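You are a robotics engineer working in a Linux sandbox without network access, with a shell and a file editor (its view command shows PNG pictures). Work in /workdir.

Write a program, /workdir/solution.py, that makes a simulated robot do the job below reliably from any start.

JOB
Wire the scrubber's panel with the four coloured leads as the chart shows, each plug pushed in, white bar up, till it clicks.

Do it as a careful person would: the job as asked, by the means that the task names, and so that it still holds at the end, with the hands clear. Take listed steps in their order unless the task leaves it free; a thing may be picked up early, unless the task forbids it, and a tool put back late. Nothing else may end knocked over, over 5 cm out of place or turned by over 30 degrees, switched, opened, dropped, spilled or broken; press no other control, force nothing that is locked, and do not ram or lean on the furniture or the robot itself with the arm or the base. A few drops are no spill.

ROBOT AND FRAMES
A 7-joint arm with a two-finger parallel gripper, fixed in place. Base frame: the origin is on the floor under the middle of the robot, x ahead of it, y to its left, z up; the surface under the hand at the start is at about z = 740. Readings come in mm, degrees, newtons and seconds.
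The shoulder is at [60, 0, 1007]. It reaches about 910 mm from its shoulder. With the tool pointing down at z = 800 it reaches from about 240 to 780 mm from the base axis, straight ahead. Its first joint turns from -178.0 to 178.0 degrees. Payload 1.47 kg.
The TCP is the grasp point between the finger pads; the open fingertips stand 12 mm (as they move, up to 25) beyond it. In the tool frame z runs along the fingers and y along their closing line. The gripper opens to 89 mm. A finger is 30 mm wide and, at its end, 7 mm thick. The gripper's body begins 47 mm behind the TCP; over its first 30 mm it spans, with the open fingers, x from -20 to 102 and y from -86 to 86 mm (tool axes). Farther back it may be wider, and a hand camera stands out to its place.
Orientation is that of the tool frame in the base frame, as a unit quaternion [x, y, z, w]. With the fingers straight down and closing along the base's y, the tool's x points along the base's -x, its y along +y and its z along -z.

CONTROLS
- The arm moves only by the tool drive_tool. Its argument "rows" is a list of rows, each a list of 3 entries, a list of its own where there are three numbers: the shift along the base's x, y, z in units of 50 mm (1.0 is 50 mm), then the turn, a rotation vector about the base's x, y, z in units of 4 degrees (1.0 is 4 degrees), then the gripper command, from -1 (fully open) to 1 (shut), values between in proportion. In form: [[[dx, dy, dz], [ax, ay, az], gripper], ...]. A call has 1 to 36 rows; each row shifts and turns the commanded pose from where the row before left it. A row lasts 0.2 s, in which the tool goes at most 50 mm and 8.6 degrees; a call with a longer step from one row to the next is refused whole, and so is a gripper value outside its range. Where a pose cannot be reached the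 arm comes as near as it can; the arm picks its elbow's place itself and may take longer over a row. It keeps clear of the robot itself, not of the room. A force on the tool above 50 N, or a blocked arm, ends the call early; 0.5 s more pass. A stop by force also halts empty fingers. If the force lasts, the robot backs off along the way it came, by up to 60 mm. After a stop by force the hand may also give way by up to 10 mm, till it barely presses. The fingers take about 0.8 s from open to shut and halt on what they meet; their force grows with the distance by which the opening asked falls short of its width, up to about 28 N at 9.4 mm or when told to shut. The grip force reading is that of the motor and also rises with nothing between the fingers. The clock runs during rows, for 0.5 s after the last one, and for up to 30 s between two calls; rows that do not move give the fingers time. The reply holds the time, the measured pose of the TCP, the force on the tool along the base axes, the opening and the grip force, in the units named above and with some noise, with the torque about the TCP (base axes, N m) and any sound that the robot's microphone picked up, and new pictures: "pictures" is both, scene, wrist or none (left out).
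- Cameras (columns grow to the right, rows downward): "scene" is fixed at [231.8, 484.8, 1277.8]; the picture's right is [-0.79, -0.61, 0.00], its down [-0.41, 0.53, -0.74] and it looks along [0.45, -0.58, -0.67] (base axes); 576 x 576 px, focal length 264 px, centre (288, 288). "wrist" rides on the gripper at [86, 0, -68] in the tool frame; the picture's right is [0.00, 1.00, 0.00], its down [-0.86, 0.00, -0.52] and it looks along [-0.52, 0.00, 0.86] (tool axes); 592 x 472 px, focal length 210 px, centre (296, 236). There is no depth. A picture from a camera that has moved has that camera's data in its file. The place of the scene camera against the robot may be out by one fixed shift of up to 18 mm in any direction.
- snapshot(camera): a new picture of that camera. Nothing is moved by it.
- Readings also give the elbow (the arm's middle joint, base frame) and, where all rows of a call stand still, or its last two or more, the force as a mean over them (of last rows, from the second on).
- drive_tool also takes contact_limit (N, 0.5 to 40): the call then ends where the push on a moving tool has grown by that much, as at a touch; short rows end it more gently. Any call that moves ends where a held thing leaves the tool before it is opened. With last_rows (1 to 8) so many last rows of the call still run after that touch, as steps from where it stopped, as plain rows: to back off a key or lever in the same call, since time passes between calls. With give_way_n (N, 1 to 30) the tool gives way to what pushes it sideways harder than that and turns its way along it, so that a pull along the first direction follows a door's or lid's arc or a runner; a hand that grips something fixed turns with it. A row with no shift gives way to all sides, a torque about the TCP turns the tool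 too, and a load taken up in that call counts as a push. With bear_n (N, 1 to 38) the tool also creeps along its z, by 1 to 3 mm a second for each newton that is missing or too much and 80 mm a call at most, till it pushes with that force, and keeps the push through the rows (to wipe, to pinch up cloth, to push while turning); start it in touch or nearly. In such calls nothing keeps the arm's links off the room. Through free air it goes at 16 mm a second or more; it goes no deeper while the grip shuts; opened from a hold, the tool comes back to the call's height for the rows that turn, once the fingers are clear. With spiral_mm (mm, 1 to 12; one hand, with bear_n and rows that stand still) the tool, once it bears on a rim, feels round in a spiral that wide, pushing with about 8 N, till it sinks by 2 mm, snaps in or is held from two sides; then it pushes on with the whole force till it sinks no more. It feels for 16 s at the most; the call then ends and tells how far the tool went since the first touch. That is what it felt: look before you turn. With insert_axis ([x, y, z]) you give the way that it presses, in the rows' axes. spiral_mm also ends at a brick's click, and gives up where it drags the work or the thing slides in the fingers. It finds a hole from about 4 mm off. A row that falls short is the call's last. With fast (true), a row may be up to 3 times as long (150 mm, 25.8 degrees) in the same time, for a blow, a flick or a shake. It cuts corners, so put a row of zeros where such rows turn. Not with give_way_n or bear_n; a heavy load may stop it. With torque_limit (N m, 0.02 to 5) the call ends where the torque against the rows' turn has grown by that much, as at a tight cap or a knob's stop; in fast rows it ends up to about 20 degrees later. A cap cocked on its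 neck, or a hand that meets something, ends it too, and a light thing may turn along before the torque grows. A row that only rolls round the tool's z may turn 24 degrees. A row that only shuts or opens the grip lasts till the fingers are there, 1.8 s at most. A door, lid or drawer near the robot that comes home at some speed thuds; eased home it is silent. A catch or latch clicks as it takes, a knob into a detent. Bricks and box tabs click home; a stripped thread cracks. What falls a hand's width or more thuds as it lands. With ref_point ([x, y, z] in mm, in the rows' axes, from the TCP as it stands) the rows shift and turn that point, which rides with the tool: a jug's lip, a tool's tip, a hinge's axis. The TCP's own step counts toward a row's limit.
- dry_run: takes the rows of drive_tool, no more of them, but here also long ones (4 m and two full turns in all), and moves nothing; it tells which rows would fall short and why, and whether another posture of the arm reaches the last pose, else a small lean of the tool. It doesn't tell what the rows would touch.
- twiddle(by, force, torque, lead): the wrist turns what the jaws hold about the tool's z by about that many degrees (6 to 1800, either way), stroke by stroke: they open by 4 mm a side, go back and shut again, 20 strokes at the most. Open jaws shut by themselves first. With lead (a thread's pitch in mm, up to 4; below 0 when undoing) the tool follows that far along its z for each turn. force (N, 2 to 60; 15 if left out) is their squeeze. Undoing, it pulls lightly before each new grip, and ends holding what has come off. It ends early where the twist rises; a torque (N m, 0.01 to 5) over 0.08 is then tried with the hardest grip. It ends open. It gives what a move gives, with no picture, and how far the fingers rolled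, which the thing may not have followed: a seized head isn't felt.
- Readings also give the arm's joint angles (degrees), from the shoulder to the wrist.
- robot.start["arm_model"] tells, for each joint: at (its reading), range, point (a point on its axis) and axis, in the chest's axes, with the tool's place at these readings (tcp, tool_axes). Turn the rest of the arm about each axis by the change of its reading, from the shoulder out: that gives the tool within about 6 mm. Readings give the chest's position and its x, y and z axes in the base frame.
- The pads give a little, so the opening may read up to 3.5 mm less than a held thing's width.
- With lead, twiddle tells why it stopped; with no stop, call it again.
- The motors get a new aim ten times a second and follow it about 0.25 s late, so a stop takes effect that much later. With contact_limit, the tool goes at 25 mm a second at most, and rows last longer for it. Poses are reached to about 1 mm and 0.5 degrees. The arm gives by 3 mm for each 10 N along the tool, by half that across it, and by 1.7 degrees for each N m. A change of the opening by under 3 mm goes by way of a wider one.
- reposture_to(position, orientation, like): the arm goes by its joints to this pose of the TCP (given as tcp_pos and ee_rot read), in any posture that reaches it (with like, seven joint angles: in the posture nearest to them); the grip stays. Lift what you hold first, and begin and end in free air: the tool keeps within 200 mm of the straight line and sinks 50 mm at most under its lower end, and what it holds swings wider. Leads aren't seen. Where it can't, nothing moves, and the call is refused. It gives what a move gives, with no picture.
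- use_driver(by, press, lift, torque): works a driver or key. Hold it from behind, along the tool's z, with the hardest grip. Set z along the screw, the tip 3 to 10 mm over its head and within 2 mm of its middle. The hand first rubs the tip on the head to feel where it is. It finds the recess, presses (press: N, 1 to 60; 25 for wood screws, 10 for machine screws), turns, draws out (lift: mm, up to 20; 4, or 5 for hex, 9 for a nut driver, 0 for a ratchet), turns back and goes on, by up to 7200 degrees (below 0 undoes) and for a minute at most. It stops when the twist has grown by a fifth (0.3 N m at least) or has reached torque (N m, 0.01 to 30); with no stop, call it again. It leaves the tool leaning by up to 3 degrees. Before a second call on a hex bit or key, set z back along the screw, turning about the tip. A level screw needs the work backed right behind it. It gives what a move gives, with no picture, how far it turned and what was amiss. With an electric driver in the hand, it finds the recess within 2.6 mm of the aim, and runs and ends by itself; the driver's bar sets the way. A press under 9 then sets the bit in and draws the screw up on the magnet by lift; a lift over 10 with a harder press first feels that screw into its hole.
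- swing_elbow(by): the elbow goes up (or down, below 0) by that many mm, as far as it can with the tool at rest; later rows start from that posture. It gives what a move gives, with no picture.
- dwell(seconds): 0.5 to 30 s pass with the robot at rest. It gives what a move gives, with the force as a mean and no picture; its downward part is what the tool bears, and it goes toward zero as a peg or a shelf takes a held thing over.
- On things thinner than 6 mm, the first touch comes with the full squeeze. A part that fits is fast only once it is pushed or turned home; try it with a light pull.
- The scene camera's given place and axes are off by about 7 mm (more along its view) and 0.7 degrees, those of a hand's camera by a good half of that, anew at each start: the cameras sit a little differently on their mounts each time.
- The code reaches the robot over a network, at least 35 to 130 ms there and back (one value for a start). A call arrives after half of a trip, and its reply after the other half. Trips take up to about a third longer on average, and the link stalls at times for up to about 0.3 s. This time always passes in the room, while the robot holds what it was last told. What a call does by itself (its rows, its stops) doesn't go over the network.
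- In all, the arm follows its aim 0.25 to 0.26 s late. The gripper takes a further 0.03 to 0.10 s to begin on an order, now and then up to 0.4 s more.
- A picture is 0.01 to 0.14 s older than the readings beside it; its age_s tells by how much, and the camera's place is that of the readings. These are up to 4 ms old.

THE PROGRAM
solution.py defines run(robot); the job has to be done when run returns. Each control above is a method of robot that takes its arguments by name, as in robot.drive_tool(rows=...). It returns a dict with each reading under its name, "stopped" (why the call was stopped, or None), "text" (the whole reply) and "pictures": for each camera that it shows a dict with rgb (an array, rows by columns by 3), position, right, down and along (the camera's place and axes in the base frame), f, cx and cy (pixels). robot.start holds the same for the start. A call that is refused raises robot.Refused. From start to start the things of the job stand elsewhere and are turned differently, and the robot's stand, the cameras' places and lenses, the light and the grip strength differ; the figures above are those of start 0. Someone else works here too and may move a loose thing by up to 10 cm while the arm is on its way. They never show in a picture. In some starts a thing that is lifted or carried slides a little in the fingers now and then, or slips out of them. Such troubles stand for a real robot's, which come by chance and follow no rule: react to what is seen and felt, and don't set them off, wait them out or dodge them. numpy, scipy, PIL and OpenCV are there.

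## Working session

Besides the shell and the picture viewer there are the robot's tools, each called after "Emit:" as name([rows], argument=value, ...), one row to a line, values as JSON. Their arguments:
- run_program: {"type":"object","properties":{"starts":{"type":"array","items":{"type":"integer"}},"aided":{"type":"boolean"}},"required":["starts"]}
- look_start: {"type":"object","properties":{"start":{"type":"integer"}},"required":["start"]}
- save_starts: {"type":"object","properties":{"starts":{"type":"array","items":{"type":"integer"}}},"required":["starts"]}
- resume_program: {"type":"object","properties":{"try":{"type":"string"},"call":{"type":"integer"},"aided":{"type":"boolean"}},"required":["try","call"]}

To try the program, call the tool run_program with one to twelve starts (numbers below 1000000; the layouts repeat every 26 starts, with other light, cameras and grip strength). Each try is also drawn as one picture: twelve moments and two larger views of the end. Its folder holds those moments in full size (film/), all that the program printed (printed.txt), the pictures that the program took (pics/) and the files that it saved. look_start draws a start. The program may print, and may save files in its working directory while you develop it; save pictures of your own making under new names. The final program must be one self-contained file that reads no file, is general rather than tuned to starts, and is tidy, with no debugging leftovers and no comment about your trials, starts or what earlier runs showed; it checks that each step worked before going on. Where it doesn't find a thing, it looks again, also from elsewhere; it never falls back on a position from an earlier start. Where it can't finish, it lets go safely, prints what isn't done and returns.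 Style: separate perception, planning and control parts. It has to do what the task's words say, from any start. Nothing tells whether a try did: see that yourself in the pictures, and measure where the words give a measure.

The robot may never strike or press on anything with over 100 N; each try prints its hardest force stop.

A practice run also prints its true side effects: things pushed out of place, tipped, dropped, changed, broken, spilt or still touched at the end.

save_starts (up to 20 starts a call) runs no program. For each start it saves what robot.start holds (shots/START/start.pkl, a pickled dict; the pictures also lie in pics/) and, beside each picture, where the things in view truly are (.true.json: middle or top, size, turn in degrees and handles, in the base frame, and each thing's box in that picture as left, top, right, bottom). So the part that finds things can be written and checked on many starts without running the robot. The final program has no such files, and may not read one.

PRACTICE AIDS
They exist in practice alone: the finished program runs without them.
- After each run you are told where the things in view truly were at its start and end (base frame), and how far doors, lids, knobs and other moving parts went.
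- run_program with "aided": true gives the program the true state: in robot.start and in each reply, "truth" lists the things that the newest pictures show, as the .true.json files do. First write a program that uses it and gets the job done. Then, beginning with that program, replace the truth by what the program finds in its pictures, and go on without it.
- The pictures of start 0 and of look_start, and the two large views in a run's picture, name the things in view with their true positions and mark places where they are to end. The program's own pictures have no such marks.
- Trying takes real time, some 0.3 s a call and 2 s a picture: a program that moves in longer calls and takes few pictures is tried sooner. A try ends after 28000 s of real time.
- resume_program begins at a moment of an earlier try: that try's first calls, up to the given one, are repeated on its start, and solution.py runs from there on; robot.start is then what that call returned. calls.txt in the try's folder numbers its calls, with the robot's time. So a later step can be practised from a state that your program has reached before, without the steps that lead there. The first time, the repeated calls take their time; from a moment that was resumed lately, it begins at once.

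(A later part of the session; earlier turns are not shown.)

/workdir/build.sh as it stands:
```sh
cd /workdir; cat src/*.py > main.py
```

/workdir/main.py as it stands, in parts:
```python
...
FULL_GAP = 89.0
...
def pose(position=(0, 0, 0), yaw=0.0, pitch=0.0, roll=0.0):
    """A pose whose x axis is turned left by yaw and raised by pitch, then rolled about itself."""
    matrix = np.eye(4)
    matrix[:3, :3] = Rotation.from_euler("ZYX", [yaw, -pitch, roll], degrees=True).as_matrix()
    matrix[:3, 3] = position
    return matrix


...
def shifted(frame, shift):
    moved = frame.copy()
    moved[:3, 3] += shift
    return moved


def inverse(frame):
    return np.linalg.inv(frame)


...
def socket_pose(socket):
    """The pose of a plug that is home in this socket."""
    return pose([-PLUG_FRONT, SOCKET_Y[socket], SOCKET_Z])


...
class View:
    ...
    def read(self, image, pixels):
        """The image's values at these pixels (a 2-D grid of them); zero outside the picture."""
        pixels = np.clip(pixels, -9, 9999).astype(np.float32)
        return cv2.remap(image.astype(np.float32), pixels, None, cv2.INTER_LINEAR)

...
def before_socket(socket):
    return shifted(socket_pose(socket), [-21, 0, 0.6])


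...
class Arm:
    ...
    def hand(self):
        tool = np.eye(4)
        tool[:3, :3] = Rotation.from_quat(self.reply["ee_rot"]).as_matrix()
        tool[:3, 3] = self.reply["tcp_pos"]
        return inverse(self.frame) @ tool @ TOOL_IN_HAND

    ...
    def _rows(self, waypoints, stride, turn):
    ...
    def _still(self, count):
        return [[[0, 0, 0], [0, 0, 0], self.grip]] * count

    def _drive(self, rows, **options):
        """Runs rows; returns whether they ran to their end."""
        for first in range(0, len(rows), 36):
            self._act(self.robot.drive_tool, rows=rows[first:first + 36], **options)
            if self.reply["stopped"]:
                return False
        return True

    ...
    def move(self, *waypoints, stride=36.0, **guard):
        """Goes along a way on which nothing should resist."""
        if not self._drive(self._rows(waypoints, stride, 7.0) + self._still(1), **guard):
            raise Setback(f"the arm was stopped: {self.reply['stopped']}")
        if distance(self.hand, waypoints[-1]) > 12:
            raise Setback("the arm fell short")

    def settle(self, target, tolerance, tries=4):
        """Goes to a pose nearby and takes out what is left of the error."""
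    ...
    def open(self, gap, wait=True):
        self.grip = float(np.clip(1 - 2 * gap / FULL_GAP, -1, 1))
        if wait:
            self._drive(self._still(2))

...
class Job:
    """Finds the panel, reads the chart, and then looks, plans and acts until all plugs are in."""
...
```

View /workdir/v/a.png

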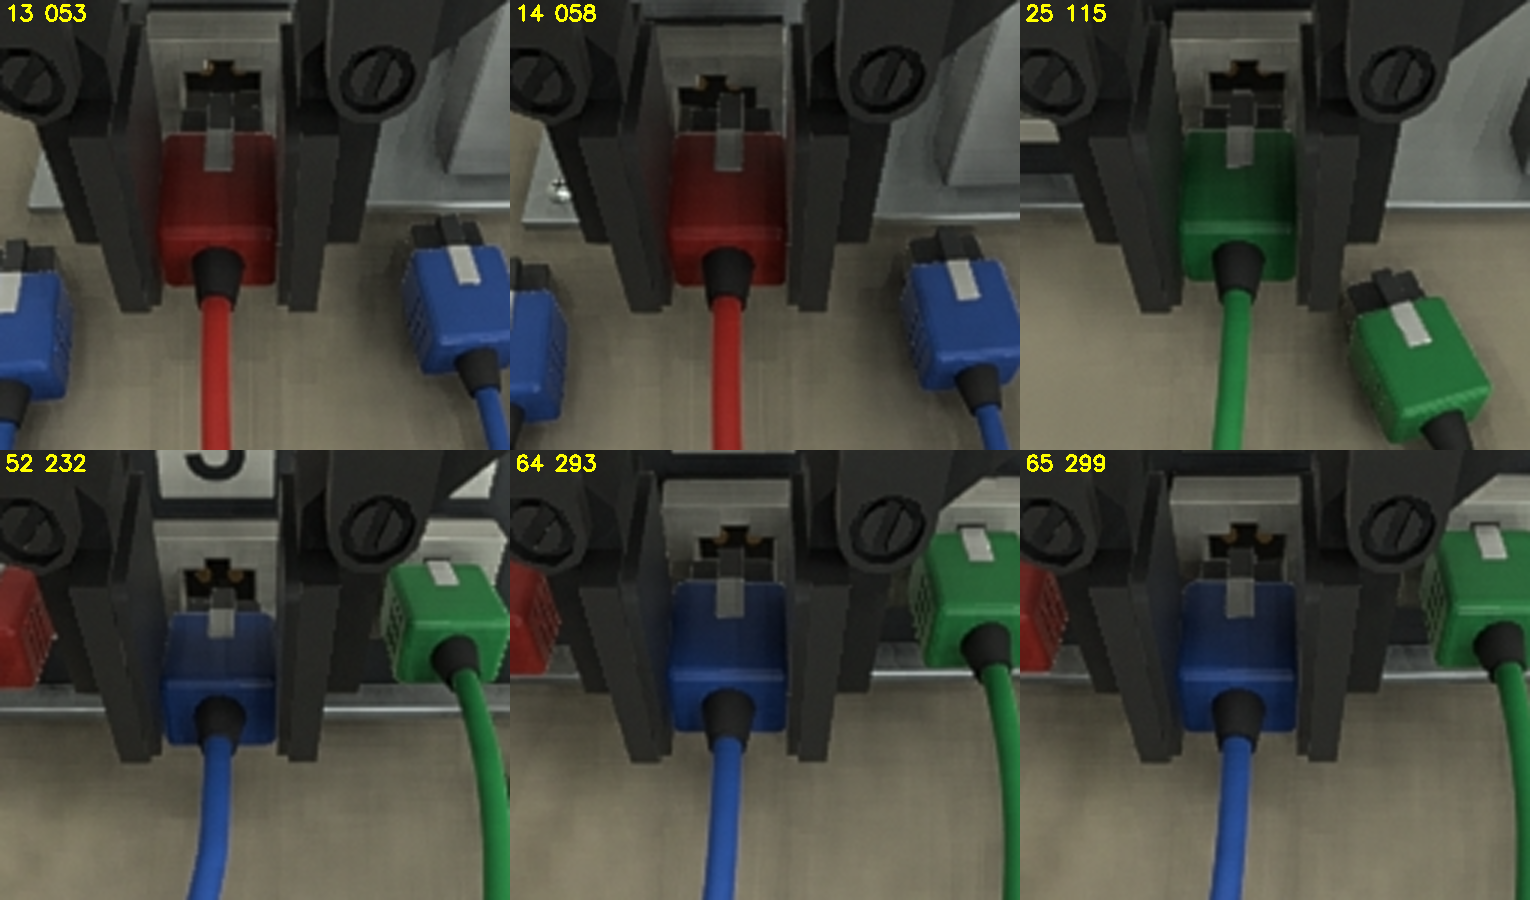

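```bash
cd /workdir && cat > exp.sh <<'E'
# exp.sh run file : builds solution.py = main + calibration of run + experiment
cd /workdir; sh build.sh; python3 - "$1" "$2" <<'P'
import sys,pickle,numpy as np
d=pickle.load(open(f'runs/{sys.argv[1]}/dev.pkl','rb'))
s=open('main.py').read()+f'''
def prepared(robot):
    job=Job(robot); a=job.arm
    a.frame=np.array({d['frame'].tolist()}); a.mount=np.array({d['mount'].tolist()}); a.table_colour=np.array({d['tc'].tolist()}); job.wiring={d['wiring']}
    a.grip=1.0 if robot.start['grip_force']>10 else 1-2*robot.start['finger_gap']/FULL_GAP
    return job,a
def show(a,tag,held=np.eye(4),ref=np.zeros(3)):
    h=a.hand@held
    print(tag,'t',a.reply['time_s'],(h[:3,3]-ref).round(1),Rotation.from_matrix(h[:3,:3]).as_euler('ZYX',degrees=True).round(1),'F',(a.frame[:3,:3].T@a.reply['contact_force']).round(1),'gap',a.gap,'J',np.round(a.reply['joint angles']).astype(int).tolist())
'''+open(sys.argv[2]).read()
open('solution.py','w').write(s)
P
E
cat > x1.py <<'E'
def run(robot):
    job,a=prepared(robot); socket=0; held=pose([4.7,-0.2,-17.8]); home=socket_pose(socket)[:3,3]
    S=lambda t:show(a,t,held,home)
    S('start')
    start=before_socket(socket)@inverse(held)
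    a.settle(start,0.6); S('settled')
    for i in range(9):
        a._drive([[ (a.frame[:3,0]*2.5/50).tolist(),[0,0,0],1.0]]+a._still(1),contact_limit=20); S('step')
    a.move(start,stride=5); S('back'); a.settle(start,0.6); S('settled')
    a._drive(a._rows([shifted(a.hand,[8,0,0])],2,2)+a._still(1),contact_limit=20); S('8 guarded')
    a.move(start,stride=5); S('back'); a.settle(start,0.6); S('settled')
    a._drive(a._rows([shifted(a.hand,[8,0,0])],2,2)+a._still(1)); S('8 plain')
    a.settle(shifted(start,[8,0,0]),0.5); S('settled')
    a._drive(a._still(4),bear_n=20,spiral_mm=4,insert_axis=a.frame[:3,0].tolist()); S('spiral'); print(a.reply['text'])
E
sh exp.sh 009_start21 x1.py
```

```text
(no output)
```

Emit:
resume_program(try="009_start21", call=53)

```text
start 21: the program ran to its end; ended at 135 s after 20 calls; force stops 0; side effects: wp red a is still touched; picture: runs/010_start21/film.png
truly, at the start (base frame, mm): red lead middle [390.0, 220.0, 743.0]; red plug middle [466.0, 321.0, 748.0], turned -148.0 degrees; red plug middle [516.0, 230.0, 748.0], turned -147.0 degrees; blue lead middle [314.0, 354.0, 743.0]; blue plug middle [351.0, 475.0, 748.0], turned -131.0 degrees; blue plug middle [429.0, 407.0, 748.0], turned -126.0 degrees; yellow lead middle [844.0, -92.0, 743.0]; yellow plug middle [808.0, 29.0, 748.0], turned -103.0 degrees; yellow plug middle [911.0, 15.0, 748.0], turned -99.0 degrees; green lead middle [544.0, 110.0, 743.0]; green plug middle [590.0, 228.0, 748.0], turned -134.0 degrees; green plug middle [663.0, 153.0, 748.0], turned -138.0 degrees
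truly, at the end (base frame, mm): red lead middle [365.0, 306.0, 753.0]; red plug middle [400.0, 457.0, 780.0], turned 171.0 degrees; blue lead middle [314.0, 354.0, 743.0]; blue plug middle [351.0, 475.0, 748.0], turned -131.0 degrees; blue plug middle [429.0, 407.0, 748.0], turned -127.0 degrees; yellow lead middle [844.0, -92.0, 743.0]; yellow plug middle [808.0, 29.0, 748.0], turned -103.0 degrees; yellow plug middle [911.0, 15.0, 748.0], turned -99.0 degrees; green lead middle [544.0, 110.0, 743.0]; green plug middle [590.0, 228.0, 748.0], turned -134.0 degrees; green plug middle [663.0, 153.0, 748.0], turned -138.0 degrees; wiring chart middle [826.0, 473.0, 910.0], turned -45.0 degrees
tep t 107.1 [-16.2  -0.5   0.5] [ 0.  -0.4 -0. ] F [-0.4 -0.5 -0.3] gap 22.3 J [174, -82, -91, 102, -82, 87, -129]
step t 108.1 [-13.   -0.3   0.6] [ 0.  -0.4 -0. ] F [0.1 0.4 0.1] gap 22.3 J [174, -82, -91, 102, -82, 87, -130]
step t 109.1 [-10.5  -0.4   0.8] [ 0.  -0.4 -0. ] F [ 0.1  0.1 -0.8] gap 22.3 J [174, -82, -91, 101, -82, 87, -130]
step t 110.1 [-9.   0.2 -0.3] [ 0.  -0.1 -0. ] F [-2.4  0.1 -1.6] gap 22.3 J [175, -82, -91, 100, -82, 87, -130]
step t 111.1 [-7.   0.1 -0.2] [ 0.2 -0.   0.1] F [-4.7  2.  -1.9] gap 22.3 J [175, -82, -91, 100, -82, 87, -131]
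step t 112.0 [-6.6  0.2 -0.2] [0.3 0.1 0.1] F [-6.5  1.8 -0.9] gap 22.3 J [175, -82, -91, 100, -82, 87, -131]
step t 113.0 [-5.9  0.4 -0. ] [-0.2  0.2  0.3] F [-7.6  3.1 -2.2] gap 22.3 J [175, -82, -91, 99, -82, 87, -131]
step t 114.0 [-5.7  0.4 -0.1] [-0.1  0.3  0.4] F [-10.1   4.9  -0.7] gap 22.3 J [176, -82, -91, 99, -81, 87, -131]
back t 115.6 [-17.4  -5.3   1.4] [-0.5 -0.7 -0.2] F [-0.3 -0.7 -0.4] gap 22.3 J [173, -81, -91, 103, -82, 87, -129]
settled t 118.8 [-20.6  -0.1   1. ] [ 0.   0.  -0.1] F [-0.6 -0.5 -0.5] gap 22.3 J [173, -81, -91, 103, -81, 87, -129]
8 guarded t 120.3 [-13.5  -0.1   0.4] [ 0.   0.  -0.1] F [0.1 0.4 0. ] gap 22.3 J [174, -81, -91, 101, -81, 87, -130]
back t 121.5 [-20.6   0.2  -0. ] [ 0.   0.  -0.1] F [ 0.4 -0.3 -0.2] gap 22.3 J [173, -81, -91, 103, -81, 87, -129]
settled t 123.5 [-20.5   0.2   0.8] [0.  0.3 0.2] F [-0.4  0.  -0.3] gap 22.3 J [173, -81, -91, 103, -81, 87, -129]
8 plain t 125.1 [-13.    0.3   0.9] [0.  0.1 0.3] F [-0.4  0.2 -0.1] gap 22.3 J [174, -81, -91, 101, -81, 87, -130]
settled t 125.1 [-13.    0.3   0.9] [0.  0.1 0.3] F [-0.4  0.2 -0.1] gap 22.3 J [174, -81, -91, 101, -81, 87, -130]
spiral t 135.0 [-7.   0.5 -0.1] [-0.2  0.4  0.4] F [-4.9  2.9 -1.3] gap 22.3 J [175, -81, -92, 99, -81, 87, -131]
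time_s: 135.0
tcp_pos: [395.8, 452.3, 797.8]
ee_rot: [-0.381, 0.925, 0.002, -0.005]
contact_force: [-5.5, -1.4, -1.3]
mean force: [-5.03, -1.52, -0.98]
torque: [-0.06, 0.04, 0.09]
finger_gap: 22.3
grip_force: 27.0
joint angles: [175.4, -81.0, -91.7, 99.1, -80.7, 86.9, -130.6]
elbow: [353.2, 30.1, 1051.2]
out of reach, approached as far as the arm can: row 4 (row 4: joint 1 at its end (1 is at the shoulder); short by 0.0 mm and 0.0 degrees)
joints allow a turn about the tool's z of: [300.0, -40.0]
the tool went since the first touch: [0.9, 0.7, 0.0]
chest position: [-0.2, 0.0, 1007.0]
chest axes: [[1.0, 0.0, 0.0001], [0.0, 1.0, 0.0], [-0.0001, 0.0, 1.0]]
```

```bash
cd /workdir && head -8 runs/010_start21/printed.txt; sed -i 's/socket=0; held=pose(\[4.7,-0.2,-17.8\])/socket=4; held=pose([5,-0.5,-17.2],0,-3.6)/' x1.py; sh exp.sh 009_start21 x1.py; python3 -c "
import pickle;d=pickle.load(open('shots/21/start.pkl','rb'))
for j in d['arm_model']['joints'] if 'joints' in d['arm_model'] else [d['arm_model']]: print(j)"
```

```text
start t 104.2 [-22.6   5.2  -0.4] [1.3 1.2 0. ] F [ 0.7  0.3 -0.6] gap 22.3 J [174, -82, -91, 102, -81, 88, -130]
settled t 105.2 [-20.9  -0.2   0.8] [ 0.  -0.4 -0. ] F [1.1 0.1 0.5] gap 22.3 J [173, -82, -91, 104, -82, 87, -129]
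step t 106.1 [-18.1  -0.6   0.6] [ 0.  -0.4 -0. ] F [ 0.1 -0.4  0.2] gap 22.3 J [173, -82, -91, 103, -82, 87, -129]
step t 107.1 [-16.2  -0.5   0.5] [ 0.  -0.4 -0. ] F [-0.4 -0.5 -0.3] gap 22.3 J [174, -82, -91, 102, -82, 87, -129]
step t 108.1 [-13.   -0.3   0.6] [ 0.  -0.4 -0. ] F [0.1 0.4 0.1] gap 22.3 J [174, -82, -91, 102, -82, 87, -130]
step t 109.1 [-10.5  -0.4   0.8] [ 0.  -0.4 -0. ] F [ 0.1  0.1 -0.8] gap 22.3 J [174, -82, -91, 101, -82, 87, -130]
step t 110.1 [-9.   0.2 -0.3] [ 0.  -0.1 -0. ] F [-2.4  0.1 -1.6] gap 22.3 J [175, -82, -91, 100, -82, 87, -130]
step t 111.1 [-7.   0.1 -0.2] [ 0.2 -0.   0.1] F [-4.7  2.  -1.9] gap 22.3 J [175, -82, -91, 100, -82, 87, -131]
{'at': [56.71, -23.1, 0.07, 124.94, 0.03, 78.16, -123.22], 'range': [[-175.0, 175.0], [-116.0, 118.0], [-175.0, 175.0], [-3.0, 181.0], [-175.0, 175.0], [-95.0, 178.0], [-175.0, 175.0]], 'point': [[60.0, 0.0, 0.0], [60.0, 0.0, 0.0], [-3.1, -96.1, 269.5], [23.4, -55.7, 290.1], [215.8, 238.0, 295.7], [215.8, 238.0, 295.7], [257.4, 301.6, 198.7]], 'axis': [[0.0, 0.0, 1.0], [-0.8359, 0.5489, 0.0], [-0.2153, -0.3279, 0.9199], [-0.8365, 0.548, -0.0005], [0.5364, 0.8186, -0.2053], [-0.8364, 0.5481, -0.0001], [0.0, -0.0001, -1.0]], 'slides': [False, False, False, False, False, False, False], 'tcp': [257.4, 301.6, 48.9], 'tool_axes': [[-1.0, 0.0002, 0.0], [0.0002, 1.0, -0.0001], [0.0, -0.0001, -1.0]]}
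```

Emit:
resume_program(try="009_start21", call=293)

```text
start 21: the program ran to its end; ended at 616 s after 20 calls; force stops 0; side effects: none; picture: runs/011_start21/film.png
truly, at the start (base frame, mm): red lead middle [390.0, 220.0, 743.0]; red plug middle [466.0, 321.0, 748.0], turned -148.0 degrees; red plug middle [516.0, 230.0, 748.0], turned -147.0 degrees; blue lead middle [314.0, 354.0, 743.0]; blue plug middle [351.0, 475.0, 748.0], turned -131.0 degrees; blue plug middle [429.0, 407.0, 748.0], turned -126.0 degrees; yellow lead middle [844.0, -92.0, 743.0]; yellow plug middle [808.0, 29.0, 748.0], turned -103.0 degrees; yellow plug middle [911.0, 15.0, 748.0], turned -99.0 degrees; green lead middle [544.0, 110.0, 743.0]; green plug middle [590.0, 228.0, 748.0], turned -134.0 degrees; green plug middle [663.0, 153.0, 748.0], turned -138.0 degrees
truly, at the end (base frame, mm): red lead middle [464.0, 202.0, 743.0]; red plug middle [461.0, 336.0, 748.0], turned -161.0 degrees; red plug middle [580.0, 265.0, 748.0], turned -126.0 degrees; blue lead middle [314.0, 354.0, 743.0]; blue plug middle [351.0, 475.0, 748.0], turned -131.0 degrees; blue plug middle [429.0, 407.0, 748.0], turned -126.0 degrees; yellow lead middle [844.0, -92.0, 743.0]; yellow plug middle [911.0, 15.0, 748.0], turned -99.0 degrees; green lead middle [587.0, 94.0, 750.0]; green plug middle [661.0, 202.0, 778.0], turned 44.0 degrees; green plug middle [664.0, 150.0, 748.0], turned -147.0 degrees; wiring chart middle [826.0, 473.0, 910.0], turned -45.0 degrees
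87.9 J [-26, 54, 60, 97, -53, 58, -173]
step t 582.0 [-13.5   0.2   0.7] [ 0.1 -0.2  0.2] F [-0.1 -0.7  2.6] gap 87.9 J [-25, 54, 60, 97, -53, 58, -173]
step t 583.3 [-10.6   0.7   0.5] [ 0.1 -0.3  0.2] F [-1.1  0.6  2. ] gap 87.9 J [-25, 54, 60, 96, -53, 58, -173]
step t 584.7 [-8.   0.7  0.9] [ 0.1 -0.   0.1] F [-2.1  0.1  2.5] gap 87.9 J [-24, 54, 60, 95, -53, 59, -173]
step t 586.3 [-4.8  0.6  0.6] [ 0.1 -0.4  0.1] F [-0.9  0.6  2.3] gap 87.9 J [-24, 55, 60, 95, -53, 58, -173]
step t 587.5 [-3.2  0.8  0.2] [ 0.1 -0.2 -0.1] F [-2.2  0.5  3.1] gap 88.7 J [-23, 55, 59, 94, -53, 59, -173]
step t 588.7 [-0.8 -0.1  0.6] [ 0.1 -0.4 -0. ] F [-3.3 -0.1  2.7] gap 88.4 J [-23, 55, 59, 94, -53, 59, -173]
step t 589.9 [ 1.8 -0.3  0.8] [-0.  -0.   0.1] F [-2.3 -0.6  3.6] gap 88.4 J [-22, 56, 59, 93, -53, 60, -173]
back t 591.7 [-21.    0.8  -0.7] [ 0.4 -0.3  0. ] F [-0.1 -0.4  2.1] gap 88.0 J [-26, 53, 60, 99, -53, 57, -173]
settled t 592.7 [-20.8   0.2   0.3] [-0.1  0.2  0.3] F [-0.3  0.1  0.3] gap 87.5 J [-26, 53, 60, 98, -52, 58, -173]
8 guarded t 594.2 [-12.7   0.4   1.1] [-0.2  0.1  0.4] F [-1.6  0.2  0.7] gap 87.5 J [-25, 54, 60, 96, -52, 59, -173]
back t 595.5 [-21.   -0.1   0.2] [-0.1 -0.3  0. ] F [-0.6  0.  -1.3] gap 87.5 J [-26, 53, 60, 99, -53, 57, -172]
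settled t 595.5 [-21.   -0.1   0.2] [-0.1 -0.3  0. ] F [-0.6  0.  -1.3] gap 87.5 J [-26, 53, 60, 99, -53, 57, -172]
8 plain t 597.0 [-13.7  -0.5   0.8] [-0.1 -0.2 -0.1] F [-1.1  0.5  0.6] gap 87.5 J [-25, 54, 60, 97, -53, 58, -173]
settled t 598.0 [-13.3   0.1   0.2] [-0.1  0.2 -0.5] F [-1.3 -0.4  1.8] gap 88.1 J [-24, 53, 59, 97, -53, 58, -172]
      t 616.0 heard None stop stopped in row 4: it sank and bears again, or is held from two sides; the commanded pose i [-1.2, -1.6, 0.5]
spiral t 616.0 [10.4  1.   6.8] [ 8.3  4.4 -3.9] F [-2.  -0.3  0.5] gap 87.9 J [-21, 64, 68, 86, -65, 74, -176]
time_s: 616.0
tcp_pos: [629.7, 242.6, 804.0]
ee_rot: [-0.45, 0.892, -0.033, 0.009]
contact_force: [-1.2, -1.6, 0.5]
mean force: [-5.48, -5.45, 1.53]
torque: [-0.01, -0.01, -0.04]
finger_gap: 87.9
grip_force: 0.1
joint angles: [-20.7, 63.8, 68.4, 86.2, -65.0, 73.5, -176.5]
elbow: [331.3, -53.6, 1120.9]
joints allow a turn about the tool's z of: [360.0, 0.0]
the tool went since the first touch: [3.2, 7.0, 6.1]
chest position: [-0.1, 0.0, 1007.0]
chest axes: [[1.0, 0.0, 0.0], [0.0, 1.0, 0.0], [0.0, 0.0, 1.0]]
stopped in row 4: it sank and bears again, or is held from two sides; the commanded pose is now the measured one
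```

```bash
cd /workdir; cat runs/011_start21/printed.txt
```

```text
start t 567.0 [ -2.5 160.6 125.4] [-0.2  4.7  0.2] F [ 0.7  0.3 -0.4] gap 88.0 J [-14, 43, 70, 94, -41, 75, -162]
settled t 577.8 [-21.1  -0.2   0.5] [ 0.  -0.3 -0.2] F [-2.1  0.1  2.8] gap 89.3 J [-27, 53, 60, 99, -53, 57, -172]
step t 579.2 [-18.3   0.4  -0.2] [-0.1 -0.2  0.3] F [-1.5  1.5  1.3] gap 88.5 J [-26, 54, 60, 98, -53, 58, -173]
step t 580.6 [-15.5   0.1   0.4] [0.1 0.  0.3] F [-0.1  0.8  1.7] gap 87.9 J [-26, 54, 60, 97, -53, 58, -173]
step t 582.0 [-13.5   0.2   0.7] [ 0.1 -0.2  0.2] F [-0.1 -0.7  2.6] gap 87.9 J [-25, 54, 60, 97, -53, 58, -173]
step t 583.3 [-10.6   0.7   0.5] [ 0.1 -0.3  0.2] F [-1.1  0.6  2. ] gap 87.9 J [-25, 54, 60, 96, -53, 58, -173]
step t 584.7 [-8.   0.7  0.9] [ 0.1 -0.   0.1] F [-2.1  0.1  2.5] gap 87.9 J [-24, 54, 60, 95, -53, 59, -173]
step t 586.3 [-4.8  0.6  0.6] [ 0.1 -0.4  0.1] F [-0.9  0.6  2.3] gap 87.9 J [-24, 55, 60, 95, -53, 58, -173]
step t 587.5 [-3.2  0.8  0.2] [ 0.1 -0.2 -0.1] F [-2.2  0.5  3.1] gap 88.7 J [-23, 55, 59, 94, -53, 59, -173]
step t 588.7 [-0.8 -0.1  0.6] [ 0.1 -0.4 -0. ] F [-3.3 -0.1  2.7] gap 88.4 J [-23, 55, 59, 94, -53, 59, -173]
step t 589.9 [ 1.8 -0.3  0.8] [-0.  -0.   0.1] F [-2.3 -0.6  3.6] gap 88.4 J [-22, 56, 59, 93, -53, 60, -173]
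back t 591.7 [-21.    0.8  -0.7] [ 0.4 -0.3  0. ] F [-0.1 -0.4  2.1] gap 88.0 J [-26, 53, 60, 99, -53, 57, -173]
settled t 592.7 [-20.8   0.2   0.3] [-0.1  0.2  0.3] F [-0.3  0.1  0.3] gap 87.5 J [-26, 53, 60, 98, -52, 58, -173]
8 guarded t 594.2 [-12.7   0.4   1.1] [-0.2  0.1  0.4] F [-1.6  0.2  0.7] gap 87.5 J [-25, 54, 60, 96, -52, 59, -173]
back t 595.5 [-21.   -0.1   0.2] [-0.1 -0.3  0. ] F [-0.6  0.  -1.3] gap 87.5 J [-26, 53, 60, 99, -53, 57, -172]
settled t 595.5 [-21.   -0.1   0.2] [-0.1 -0.3  0. ] F [-0.6  0.  -1.3] gap 87.5 J [-26, 53, 60, 99, -53, 57, -172]
8 plain t 597.0 [-13.7  -0.5   0.8] [-0.1 -0.2 -0.1] F [-1.1  0.5  0.6] gap 87.5 J [-25, 54, 60, 97, -53, 58, -173]
settled t 598.0 [-13.3   0.1   0.2] [-0.1  0.2 -0.5] F [-1.3 -0.4  1.8] gap 88.1 J [-24, 53, 59, 97, -53, 58, -172]
      t 616.0 heard None stop stopped in row 4: it sank and bears again, or is held from two sides; the commanded pose i [-1.2, -1.6, 0.5]
spiral t 616.0 [10.4  1.   6.8] [ 8.3  4.4 -3.9] F [-2.  -0.3  0.5] gap 87.9 J [-21, 64, 68, 86, -65, 74, -176]
time_s: 616.0
tcp_pos: [629.7, 242.6, 804.0]
ee_rot: [-0.45, 0.892, -0.033, 0.009]
contact_force: [-1.2, -1.6, 0.5]
mean force: [-5.48, -5.45, 1.53]
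torque: [-0.01, -0.01, -0.04]
finger_gap: 87.9
grip_force: 0.1
joint angles: [-20.7, 63.8, 68.4, 86.2, -65.0, 73.5, -176.5]
elbow: [331.3, -53.6, 1120.9]
joints allow a turn about the tool's z of: [360.0, 0.0]
the tool went since the first touch: [3.2, 7.0, 6.1]
chest position: [-0.1, 0.0, 1007.0]
chest axes: [[1.0, 0.0, 0.0], [0.0, 1.0, 0.0], [0.0, 0.0, 1.0]]
stopped in row 4: it sank and bears again, or is held from two sides; the commanded pose is now the measured one
```

```bash
cd /workdir && wc -l src/* && cat src/a_model.py && cat build.sh exp.sh sub.py
```

```text
  120 src/a_model.py
  245 src/b_perception.py
  378 src/c_plugs.py
  454 src/d_planning.py
  424 src/e_control.py
   52 src/z_dev.py
 1673 total
"""Wires the scrubber's panel as its chart shows.

The file has four parts: the shapes of the things, perception, planning and control.
Lengths are in mm, angles in degrees, and a pose is a 4 x 4 matrix.

Panel frame: the origin is on the table under the middle of the sockets' fronts; x points into
the sockets, y to the left, z up.
Plug frame: the origin is the plug's middle; x points along its nose, z to its white bar.
"""
import functools
import itertools
from dataclasses import dataclass, replace

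import cv2
import numpy as np
from scipy import ndimage
from scipy.optimize import least_squares
from scipy.spatial.transform import Rotation

# ======================================================================================
# Shapes
# ======================================================================================

TABLE_Z = 740.0
SHOULDER = np.array([60.0, 0.0, 1007.0])

SOCKET_NAMES = ("PUMP", "VALVE", "1", "2", "3", "4", "FLOAT", "HOURS")
SOCKET_Y = (290.0, 190.0, 75.0, 25.0, -25.0, -75.0, -190.0, -290.0)
SOCKET_Z = 40.0
LABEL_X = 14.0

# The leads' colours, as red, green and blue relative to the table's colour.
COLOURS = {
    "red": np.array([1.10, 0.37, 0.39]),
    "yellow": np.array([1.30, 1.15, 0.38]),
    "green": np.array([0.35, 0.90, 0.59]),
    "blue": np.array([0.33, 0.55, 1.20]),
}

# A plug's body has a nose in front, and behind it a boot from which the cable comes.
PLUG_TIP, PLUG_FRONT, PLUG_BACK, PLUG_TAIL = 23.0, 12.0, -14.0, -23.0
PLUG_HALF_WIDTH, PLUG_HALF_HEIGHT = 10.5, 8.0
CABLE_LENGTH = 390.0

FULL_GAP = 89.0
FINGER_HALF_WIDTH, FINGER_THICKNESS, FINGER_LENGTH = 15.0, 7.0, 25.0


def pose(position=(0, 0, 0), yaw=0.0, pitch=0.0, roll=0.0):
    """A pose whose x axis is turned left by yaw and raised by pitch, then rolled about itself."""
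    matrix = np.eye(4)
    matrix[:3, :3] = Rotation.from_euler("ZYX", [yaw, -pitch, roll], degrees=True).as_matrix()
    matrix[:3, 3] = position
    return matrix


def nudge(step):
    """The pose for a shift (first three numbers) and a rotation vector (last three)."""
    matrix = np.eye(4)
    matrix[:3, :3] = cv2.Rodrigues(np.radians(np.asarray(step[3:6], float)))[0]
    matrix[:3, 3] = step[:3]
    return matrix


def shifted(frame, shift):
    moved = frame.copy()
    moved[:3, 3] += shift
    return moved


def inverse(frame):
    return np.linalg.inv(frame)


def transform(frame, points):
    return np.asarray(points, float) @ frame[:3, :3].T + frame[:3, 3]


def heading(frame):
    return np.degrees(np.arctan2(frame[1, 0], frame[0, 0]))


def direction(yaw):
    yaw = np.radians(yaw)
    return np.stack([np.cos(yaw), np.sin(yaw), np.zeros_like(yaw)], axis=-1)


def distance(one, other):
    return float(np.linalg.norm(one[:3, 3] - other[:3, 3]))


def wrap(angle):
    return (angle + 180.0) % 360.0 - 180.0


def corners(xs, ys, zs):
    return np.array(list(itertools.product(xs, ys, zs)), float)


def socket_pose(socket):
    """The pose of a plug that is home in this socket."""
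    return pose([-PLUG_FRONT, SOCKET_Y[socket], SOCKET_Z])


# The hand frame is the tool frame turned over: its origin is the TCP, x points away from the
# camera and z from the fingertips up to the wrist. A level hand has its fingers straight down.
TOOL_IN_HAND = np.diag([-1.0, 1.0, -1.0, 1.0])


def finger_boxes(gap):
    """Boxes (x, y and z ranges, hand frame) around both fingers: tips, shanks and knuckles."""
    tip = -np.interp(gap, [22, 40, 65, FULL_GAP], [FINGER_LENGTH, 23.8, 19.5, 12.0])
    inner = gap / 2
    left = [
        ((-15, 15), (inner, inner + FINGER_THICKNESS), (tip, tip + 16)),
        ((-15, 15), (inner, inner + 14), (tip + 16, tip + 38)),
        ((-18, 18), (inner, inner + 24), (tip + 38, tip + 54)),
        ((-20, 20), (min(inner, 15), min(inner + 42, 86)), (tip + 54, tip + 66)),
    ]
    return left + [(xs, (-ys[1], -ys[0]), zs) for xs, ys, zs in left]
cd /workdir; cat src/*.py > main.py
# exp.sh run file : builds solution.py = main + calibration of run + experiment
cd /workdir; sh build.sh; python3 - "$1" "$2" <<'P'
import sys,pickle,numpy as np
d=pickle.load(open(f'runs/{sys.argv[1]}/dev.pkl','rb'))
s=open('main.py').read()+f'''
def prepared(robot):
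    job=Job(robot); a=job.arm
    a.frame=np.array({d['frame'].tolist()}); a.mount=np.array({d['mount'].tolist()}); a.table_colour=np.array({d['tc'].tolist()}); job.wiring={d['wiring']}
    a.grip=1.0 if robot.start['grip_force']>10 else 1-2*robot.start['finger_gap']/FULL_GAP
    return job,a
def show(a,tag,held=np.eye(4),ref=np.zeros(3)):
    h=a.hand@held
    print(tag,'t',a.reply['time_s'],(h[:3,3]-ref).round(1),Rotation.from_matrix(h[:3,:3]).as_euler('ZYX',degrees=True).round(1),'F',(a.frame[:3,:3].T@a.reply['contact_force']).round(1),'gap',a.gap,'J',np.round(a.reply['joint angles']).astype(int).tolist())
'''+open(sys.argv[2]).read()
open('solution.py','w').write(s)
P
def sub(path, old, new):
    path='/workdir/src/'+{'a':'a_model','b':'b_perception','c':'c_plugs','d':'d_planning','e':'e_control','z':'z_dev'}[path]+'.py'
    s=open(path).read(); assert s.count(old)==1, (path, s.count(old), old); open(path,'w').write(s.replace(old,new))
```

```bash
cd /workdir && cat src/b_perception.py
```

```text
# ======================================================================================
# Perception
# ======================================================================================

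class View:
    """A picture of the hand's camera, with the camera's pose in some frame."""

    def __init__(self, picture, gap):
        axes = np.stack([picture["right"], picture["down"], picture["along"]], axis=1)
        left, _, right = np.linalg.svd(axes)
        self.reported = np.eye(4)
        self.reported[:3, :3], self.reported[:3, 3] = left @ right, picture["position"]
        self.camera = self.reported
        self.focal = float(picture["f"])
        self.centre = np.array([picture["cx"], picture["cy"]]) - 0.5
        self.rgb = np.asarray(picture["rgb"], np.float32)
        self.grey = self.rgb.mean(axis=2)
        self.free = self._beside_hand(gap)
        self.tint = self.leads = None

    def _beside_hand(self, gap):
        """Marks the pixels that the hand itself does not cover."""
        hand = pose([-86, 0, 68]) @ np.array(
            [[0, 0.857, 0.515, 0], [1, 0, 0, 0], [0, 0.515, -0.857, 0], [0, 0, 0, 1]])
        covered = np.zeros(self.grey.shape, np.uint8)
        for box in finger_boxes(gap) + [((-20, 20), (-86, 86), (42, 60))]:
            outline = self.project(corners(*box), hand).astype(np.int32)
            cv2.fillConvexPoly(covered, cv2.convexHull(outline), 1)
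        covered[int(self.centre[1] + 0.75 * self.focal):] = 1
        return cv2.dilate(covered, np.ones((17, 17), np.uint8)) == 0

    def project(self, points, camera=None):
        camera = self.camera if camera is None else camera
        local = (points - camera[:3, 3]) @ camera[:3, :3]
        return local[..., :2] / np.maximum(local[..., 2:], 1e-3) * self.focal + self.centre

    def read(self, image, pixels):
        """The image's values at these pixels (a 2-D grid of them); zero outside the picture."""
        pixels = np.clip(pixels, -9, 9999).astype(np.float32)
        return cv2.remap(image.astype(np.float32), pixels, None, cv2.INTER_LINEAR)

    def sees(self, pixels):
        return self.read(self.free, pixels) > 0.99

    def sort_colours(self, table_colour):
        """Sets the picture relative to the table's colour and marks each lead's pixels."""
        self.tint = self.rgb / table_colour.astype(np.float32)
        smooth = cv2.GaussianBlur(self.tint, (0, 0), 0.7)
        level = smooth.mean(axis=2)
        chroma = smooth - level[..., None]
        strength = np.linalg.norm(chroma, axis=2) + 1e-6
        self.leads = {}
        for name, colour in COLOURS.items():
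            hue = colour - colour.mean()
            likeness = chroma @ (hue / np.linalg.norm(hue)).astype(np.float32) / strength
            vivid = strength > 0.5 * np.linalg.norm(hue) / colour.mean() * level
            self.leads[name] = (likeness > 0.94) & vivid & (strength > 0.11)


def plane_grid(xs, ys, z):
    """Points of a level plane, as rows (x) by columns (y) by 3."""
    x, y = np.meshgrid(xs, ys, indexing="ij")
    return np.stack([x, y, np.full_like(x, z)], axis=-1)


# ---- The panel -----------------------------------------------------------------------

def panel_pattern():
    """Points of the panel (x, y, z) that look light (+1) or dark (-1)."""
    points = []
    for y in SOCKET_Y:
        points += [(7, y - 6, 52, 1), (7, y + 6, 52, 1), (0, y, 41, -1), (0, y, 30, 1)]
        if abs(y) < 100:
            points += [(LABEL_X, y + side, z, 1) for side in (-9, 9) for z in (63, 77)]
        else:
            points += [(LABEL_X, y + side, 77, 0.5) for side in (-25, 0, 25)]
    points += [(LABEL_X, y, z, -1) for y in range(-100, 101, 50) for z in (30, 52, 63, 77)]
    for y in range(-80, 81, 32):
        points += [(27, y, 88, 1), (42, y, 88, 1), (16, y, 88, -1), (55, y, 88, -1)]
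    return np.array(points, float)


def search_panel(view, step=4.0, span=620.0):
    """Tries all places and turns around the camera. Returns the panel's rough pose and a score."""
    pattern = panel_pattern()
    border = int(320 / step)
    xs, ys = (view.reported[axis, 3] + np.arange(-span - 320, span + 320, step) for axis in (0, 1))
    shade = np.log(cv2.GaussianBlur(view.grey, (0, 0), 0.8) + 15)
    shade -= shade.mean()
    planes = {}
    for z in set(pattern[:, 2]):
        pixels = view.project(plane_grid(xs, ys, TABLE_Z + z), view.reported)
        seen = view.sees(pixels).astype(np.float32)
        value = view.read(shade, pixels) * seen
        planes[z] = (seen, value, value * value)
    rows, columns = len(xs) - 2 * border, len(ys) - 2 * border
    bearing = np.degrees(np.arctan2(view.reported[1, 2], view.reported[0, 2]))
    best = (-1.0, np.eye(4))
    for yaw in bearing + np.arange(-75, 76, 3):
        offsets = np.round(transform(pose(yaw=yaw), pattern[:, :3]) / step).astype(int) + border
        sums = {sign: np.zeros((3, rows, columns), np.float32) for sign in set(pattern[:, 3])}
        for (row, column, _), (_, _, z, sign) in zip(offsets, pattern):
            for total, plane in zip(sums[sign], planes[z]):
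                total += plane[row:row + rows, column:column + columns]
        count, value, square = sum(sums.values())
        signs, product, _ = sum(sign * total for sign, total in sums.items())
        sign_square = sum(sign * sign * total[0] for sign, total in sums.items())
        count = count + 1e-3
        spread = (square - value ** 2 / count + 0.04 * count) * (sign_square - signs ** 2 / count)
        score = (product - signs * value / count) / np.sqrt(np.maximum(spread, 1e-3))
        score *= np.sqrt(count / len(pattern))
        row, column = np.unravel_index(score.argmax(), score.shape)
        if score[row, column] > best[0]:
            best = (score[row, column], pose([xs[row + border], ys[column + border], TABLE_Z], yaw))
    return best[1], float(best[0])


def panel_edges():
    """Points on the rims of the labels and sockets, each with the way to its lighter side."""
    edges = []

    def rim(x, y, z, half_width, half_height, inward, across, upward):
        for side in (-1, 1):
            edges.extend((x, y + side * half_width, z + up, 0, -side * inward, 0) for up in upward)
            edges.extend((x, y + over, z + side * half_height, 0, 0, -side * inward) for over in across)

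    for y in SOCKET_Y:
        if abs(y) < 100:
            rim(LABEL_X, y, 70, 13, 13, 1, (-8, -3, 3, 8), (-8, -3, 3, 8))
        else:
            rim(LABEL_X, y, 70, 37, 12, 1, (-30, -15, 0, 15, 30), ())
        rim(0, y, SOCKET_Z, 9, 6, -1, (-6, 6), (-3, 0, 3))
        edges.extend((0, y + over, SOCKET_Z - 12, 0, 0, 1) for over in (-9, 0, 9))
    edges = np.array(edges, float)
    return edges[:, :3], edges[:, 3:]


def match_edges(view, camera, reach):
    """Seeks each of the panel's edges within reach (mm) of where this camera pose puts it."""
    points, lighter = panel_edges()
    pixels = view.project(points, camera)
    along = view.project(points + np.cross(lighter, [1, 0, 0]), camera) - pixels
    along /= np.linalg.norm(along, axis=1, keepdims=True) + 1e-9
    normal = along[:, ::-1] * [1, -1]
    scale = ((view.project(points + lighter, camera) - pixels) * normal).sum(axis=1)
    normal *= np.sign(scale)[:, None]
    offsets = np.arange(-10, 10.1, 0.25)
    line = pixels[:, None] + offsets[None, :, None] * normal[:, None]
    smooth = cv2.GaussianBlur(view.grey, (0, 0), 0.6)
    profile = sum(view.read(smooth, line + side * along[:, None]) for side in (-1, 0, 1)) / 3
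    slope = np.zeros_like(profile)
    slope[:, 2:-2] = profile[:, 4:] - profile[:, :-4]
    near = np.abs(offsets) <= np.clip(reach * np.abs(scale), 1.5, 8)[:, None]
    peak = np.where(near, slope, -999).argmax(axis=1)
    before, top, after = (slope[np.arange(len(peak)), peak + k] for k in (-1, 0, 1))
    found = offsets[peak] + 0.125 * (before - after) / np.minimum(before - 2 * top + after, -1e-3)
    tried = view.sees(pixels[None])[0] & (np.abs(scale) > 0.35)
    good = tried & (top > 5) & (top >= before) & (top >= after)
    return points[good], (pixels + found[:, None] * normal)[good], normal[good], tried.sum()


@dataclass
class Calibration:
    panel: np.ndarray   # the panel's pose in the base frame
    mount: np.ndarray   # the camera's true pose relative to its reported one
    agreement: float    # the share of the panel's edges that lie where these two put them

    def camera(self, view):
        return inverse(self.panel) @ view.reported @ self.mount


def fit_edges(views, panel):
    """Fits the panel's pose and the error of the camera's mount to the edges in these views."""
    def model(x):
        return Calibration(panel @ pose(x[:3], x[3]), nudge(x[4:10]), 0.0)

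    def misfit(x, matches):
        fit = model(x)
        errors = [((view.project(points, fit.camera(view)) - pixels) * normal).sum(axis=1) + x[10]
                  for view, (points, pixels, normal, _) in zip(views, matches)]
        height = fit.panel[2, 3] - TABLE_Z
        return np.concatenate(errors + [x[4:7] / 12, x[7:10] / 1.2, [height / 5, x[10]]])

    x = np.zeros(11)
    for reach in (9, 7, 5, 3, 2, 2):
        matches = [match_edges(view, model(x).camera(view), reach) for view in views]
        result = least_squares(misfit, x, args=(matches,), loss="cauchy", f_scale=0.2 * reach)
        x = result.x
    fit = model(x)
    fit.agreement = (np.abs(result.fun[:-8]) < 0.6).sum() / max(sum(m[3] for m in matches), 60)
    return fit


def calibrate(views, panel):
    """The best fit from several starts around the panel's rough pose."""
    fits = []
    for x, yaw in ((0, 0), (-8, 0), (8, 0), (0, 2), (0, -2), (-16, 0), (16, 0)):
        fits.append(fit_edges(views, panel @ pose([x, 0, 0], yaw)))
        if fits[-1].agreement > 0.9:
            break
    return max(fits, key=lambda fit: fit.agreement)


def table_colour(views):
    """The usual colour of the table in front of the panel."""
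    grid = plane_grid(np.arange(-220.0, -40, 6), np.arange(-320.0, 320, 6), 0)
    samples = [view.read(view.rgb, view.project(grid))[view.sees(view.project(grid))] for view in views]
    return np.median(np.concatenate(samples), axis=0)


# ---- The chart -----------------------------------------------------------------------

def read_chart(view):
    """Returns the colour for each socket, or None.

    Under the chart's row of terminals eight coloured wires begin, in the order of the sockets.
    Many lines are drawn across the picture; those that cross just these eight have a vote.
    """
    names = list(COLOURS)
    smooth = cv2.GaussianBlur(view.tint, (0, 0), 0.6)
    chroma = smooth - smooth.mean(axis=2, keepdims=True)
    ys, slopes = np.arange(400.0, -400, -1), np.arange(-0.2, 0.21, 0.02)
    votes = {}
    for height, slope in itertools.product(np.arange(130.0, 340, 3), slopes):
        zs = height + slope * ys
        line = np.stack([140 + 0.58 * zs, ys, zs], axis=-1)
        pixels = view.project(line[None])
        seen = view.sees(pixels)[0]
        if seen.sum() < 300:
            continue
        tint = view.read(chroma, pixels)[0][seen]
        tint -= np.median(tint, axis=0)
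        inked = np.concatenate([[0], np.linalg.norm(tint, axis=1) > 0.22, [0]]).astype(int)
        runs = np.flatnonzero(np.diff(inked)).reshape(-1, 2)
        if len(runs) != 8 or np.diff(runs).max() > 20:
            continue
        hues = np.array([colour - colour.mean() for colour in COLOURS.values()])
        hues /= np.linalg.norm(hues, axis=1, keepdims=True)
        order = tuple(names[(hues @ tint[a:b].mean(axis=0)).argmax()] for a, b in runs)
        if sorted(order[2:6]) == sorted(order[:2] + order[6:]) == sorted(names):
            votes[order] = votes.get(order, 0) + 1
    winner = max(votes, key=votes.get, default=None)
    return winner if winner and votes[winner] >= max(4, 0.9 * sum(votes.values())) else None
```

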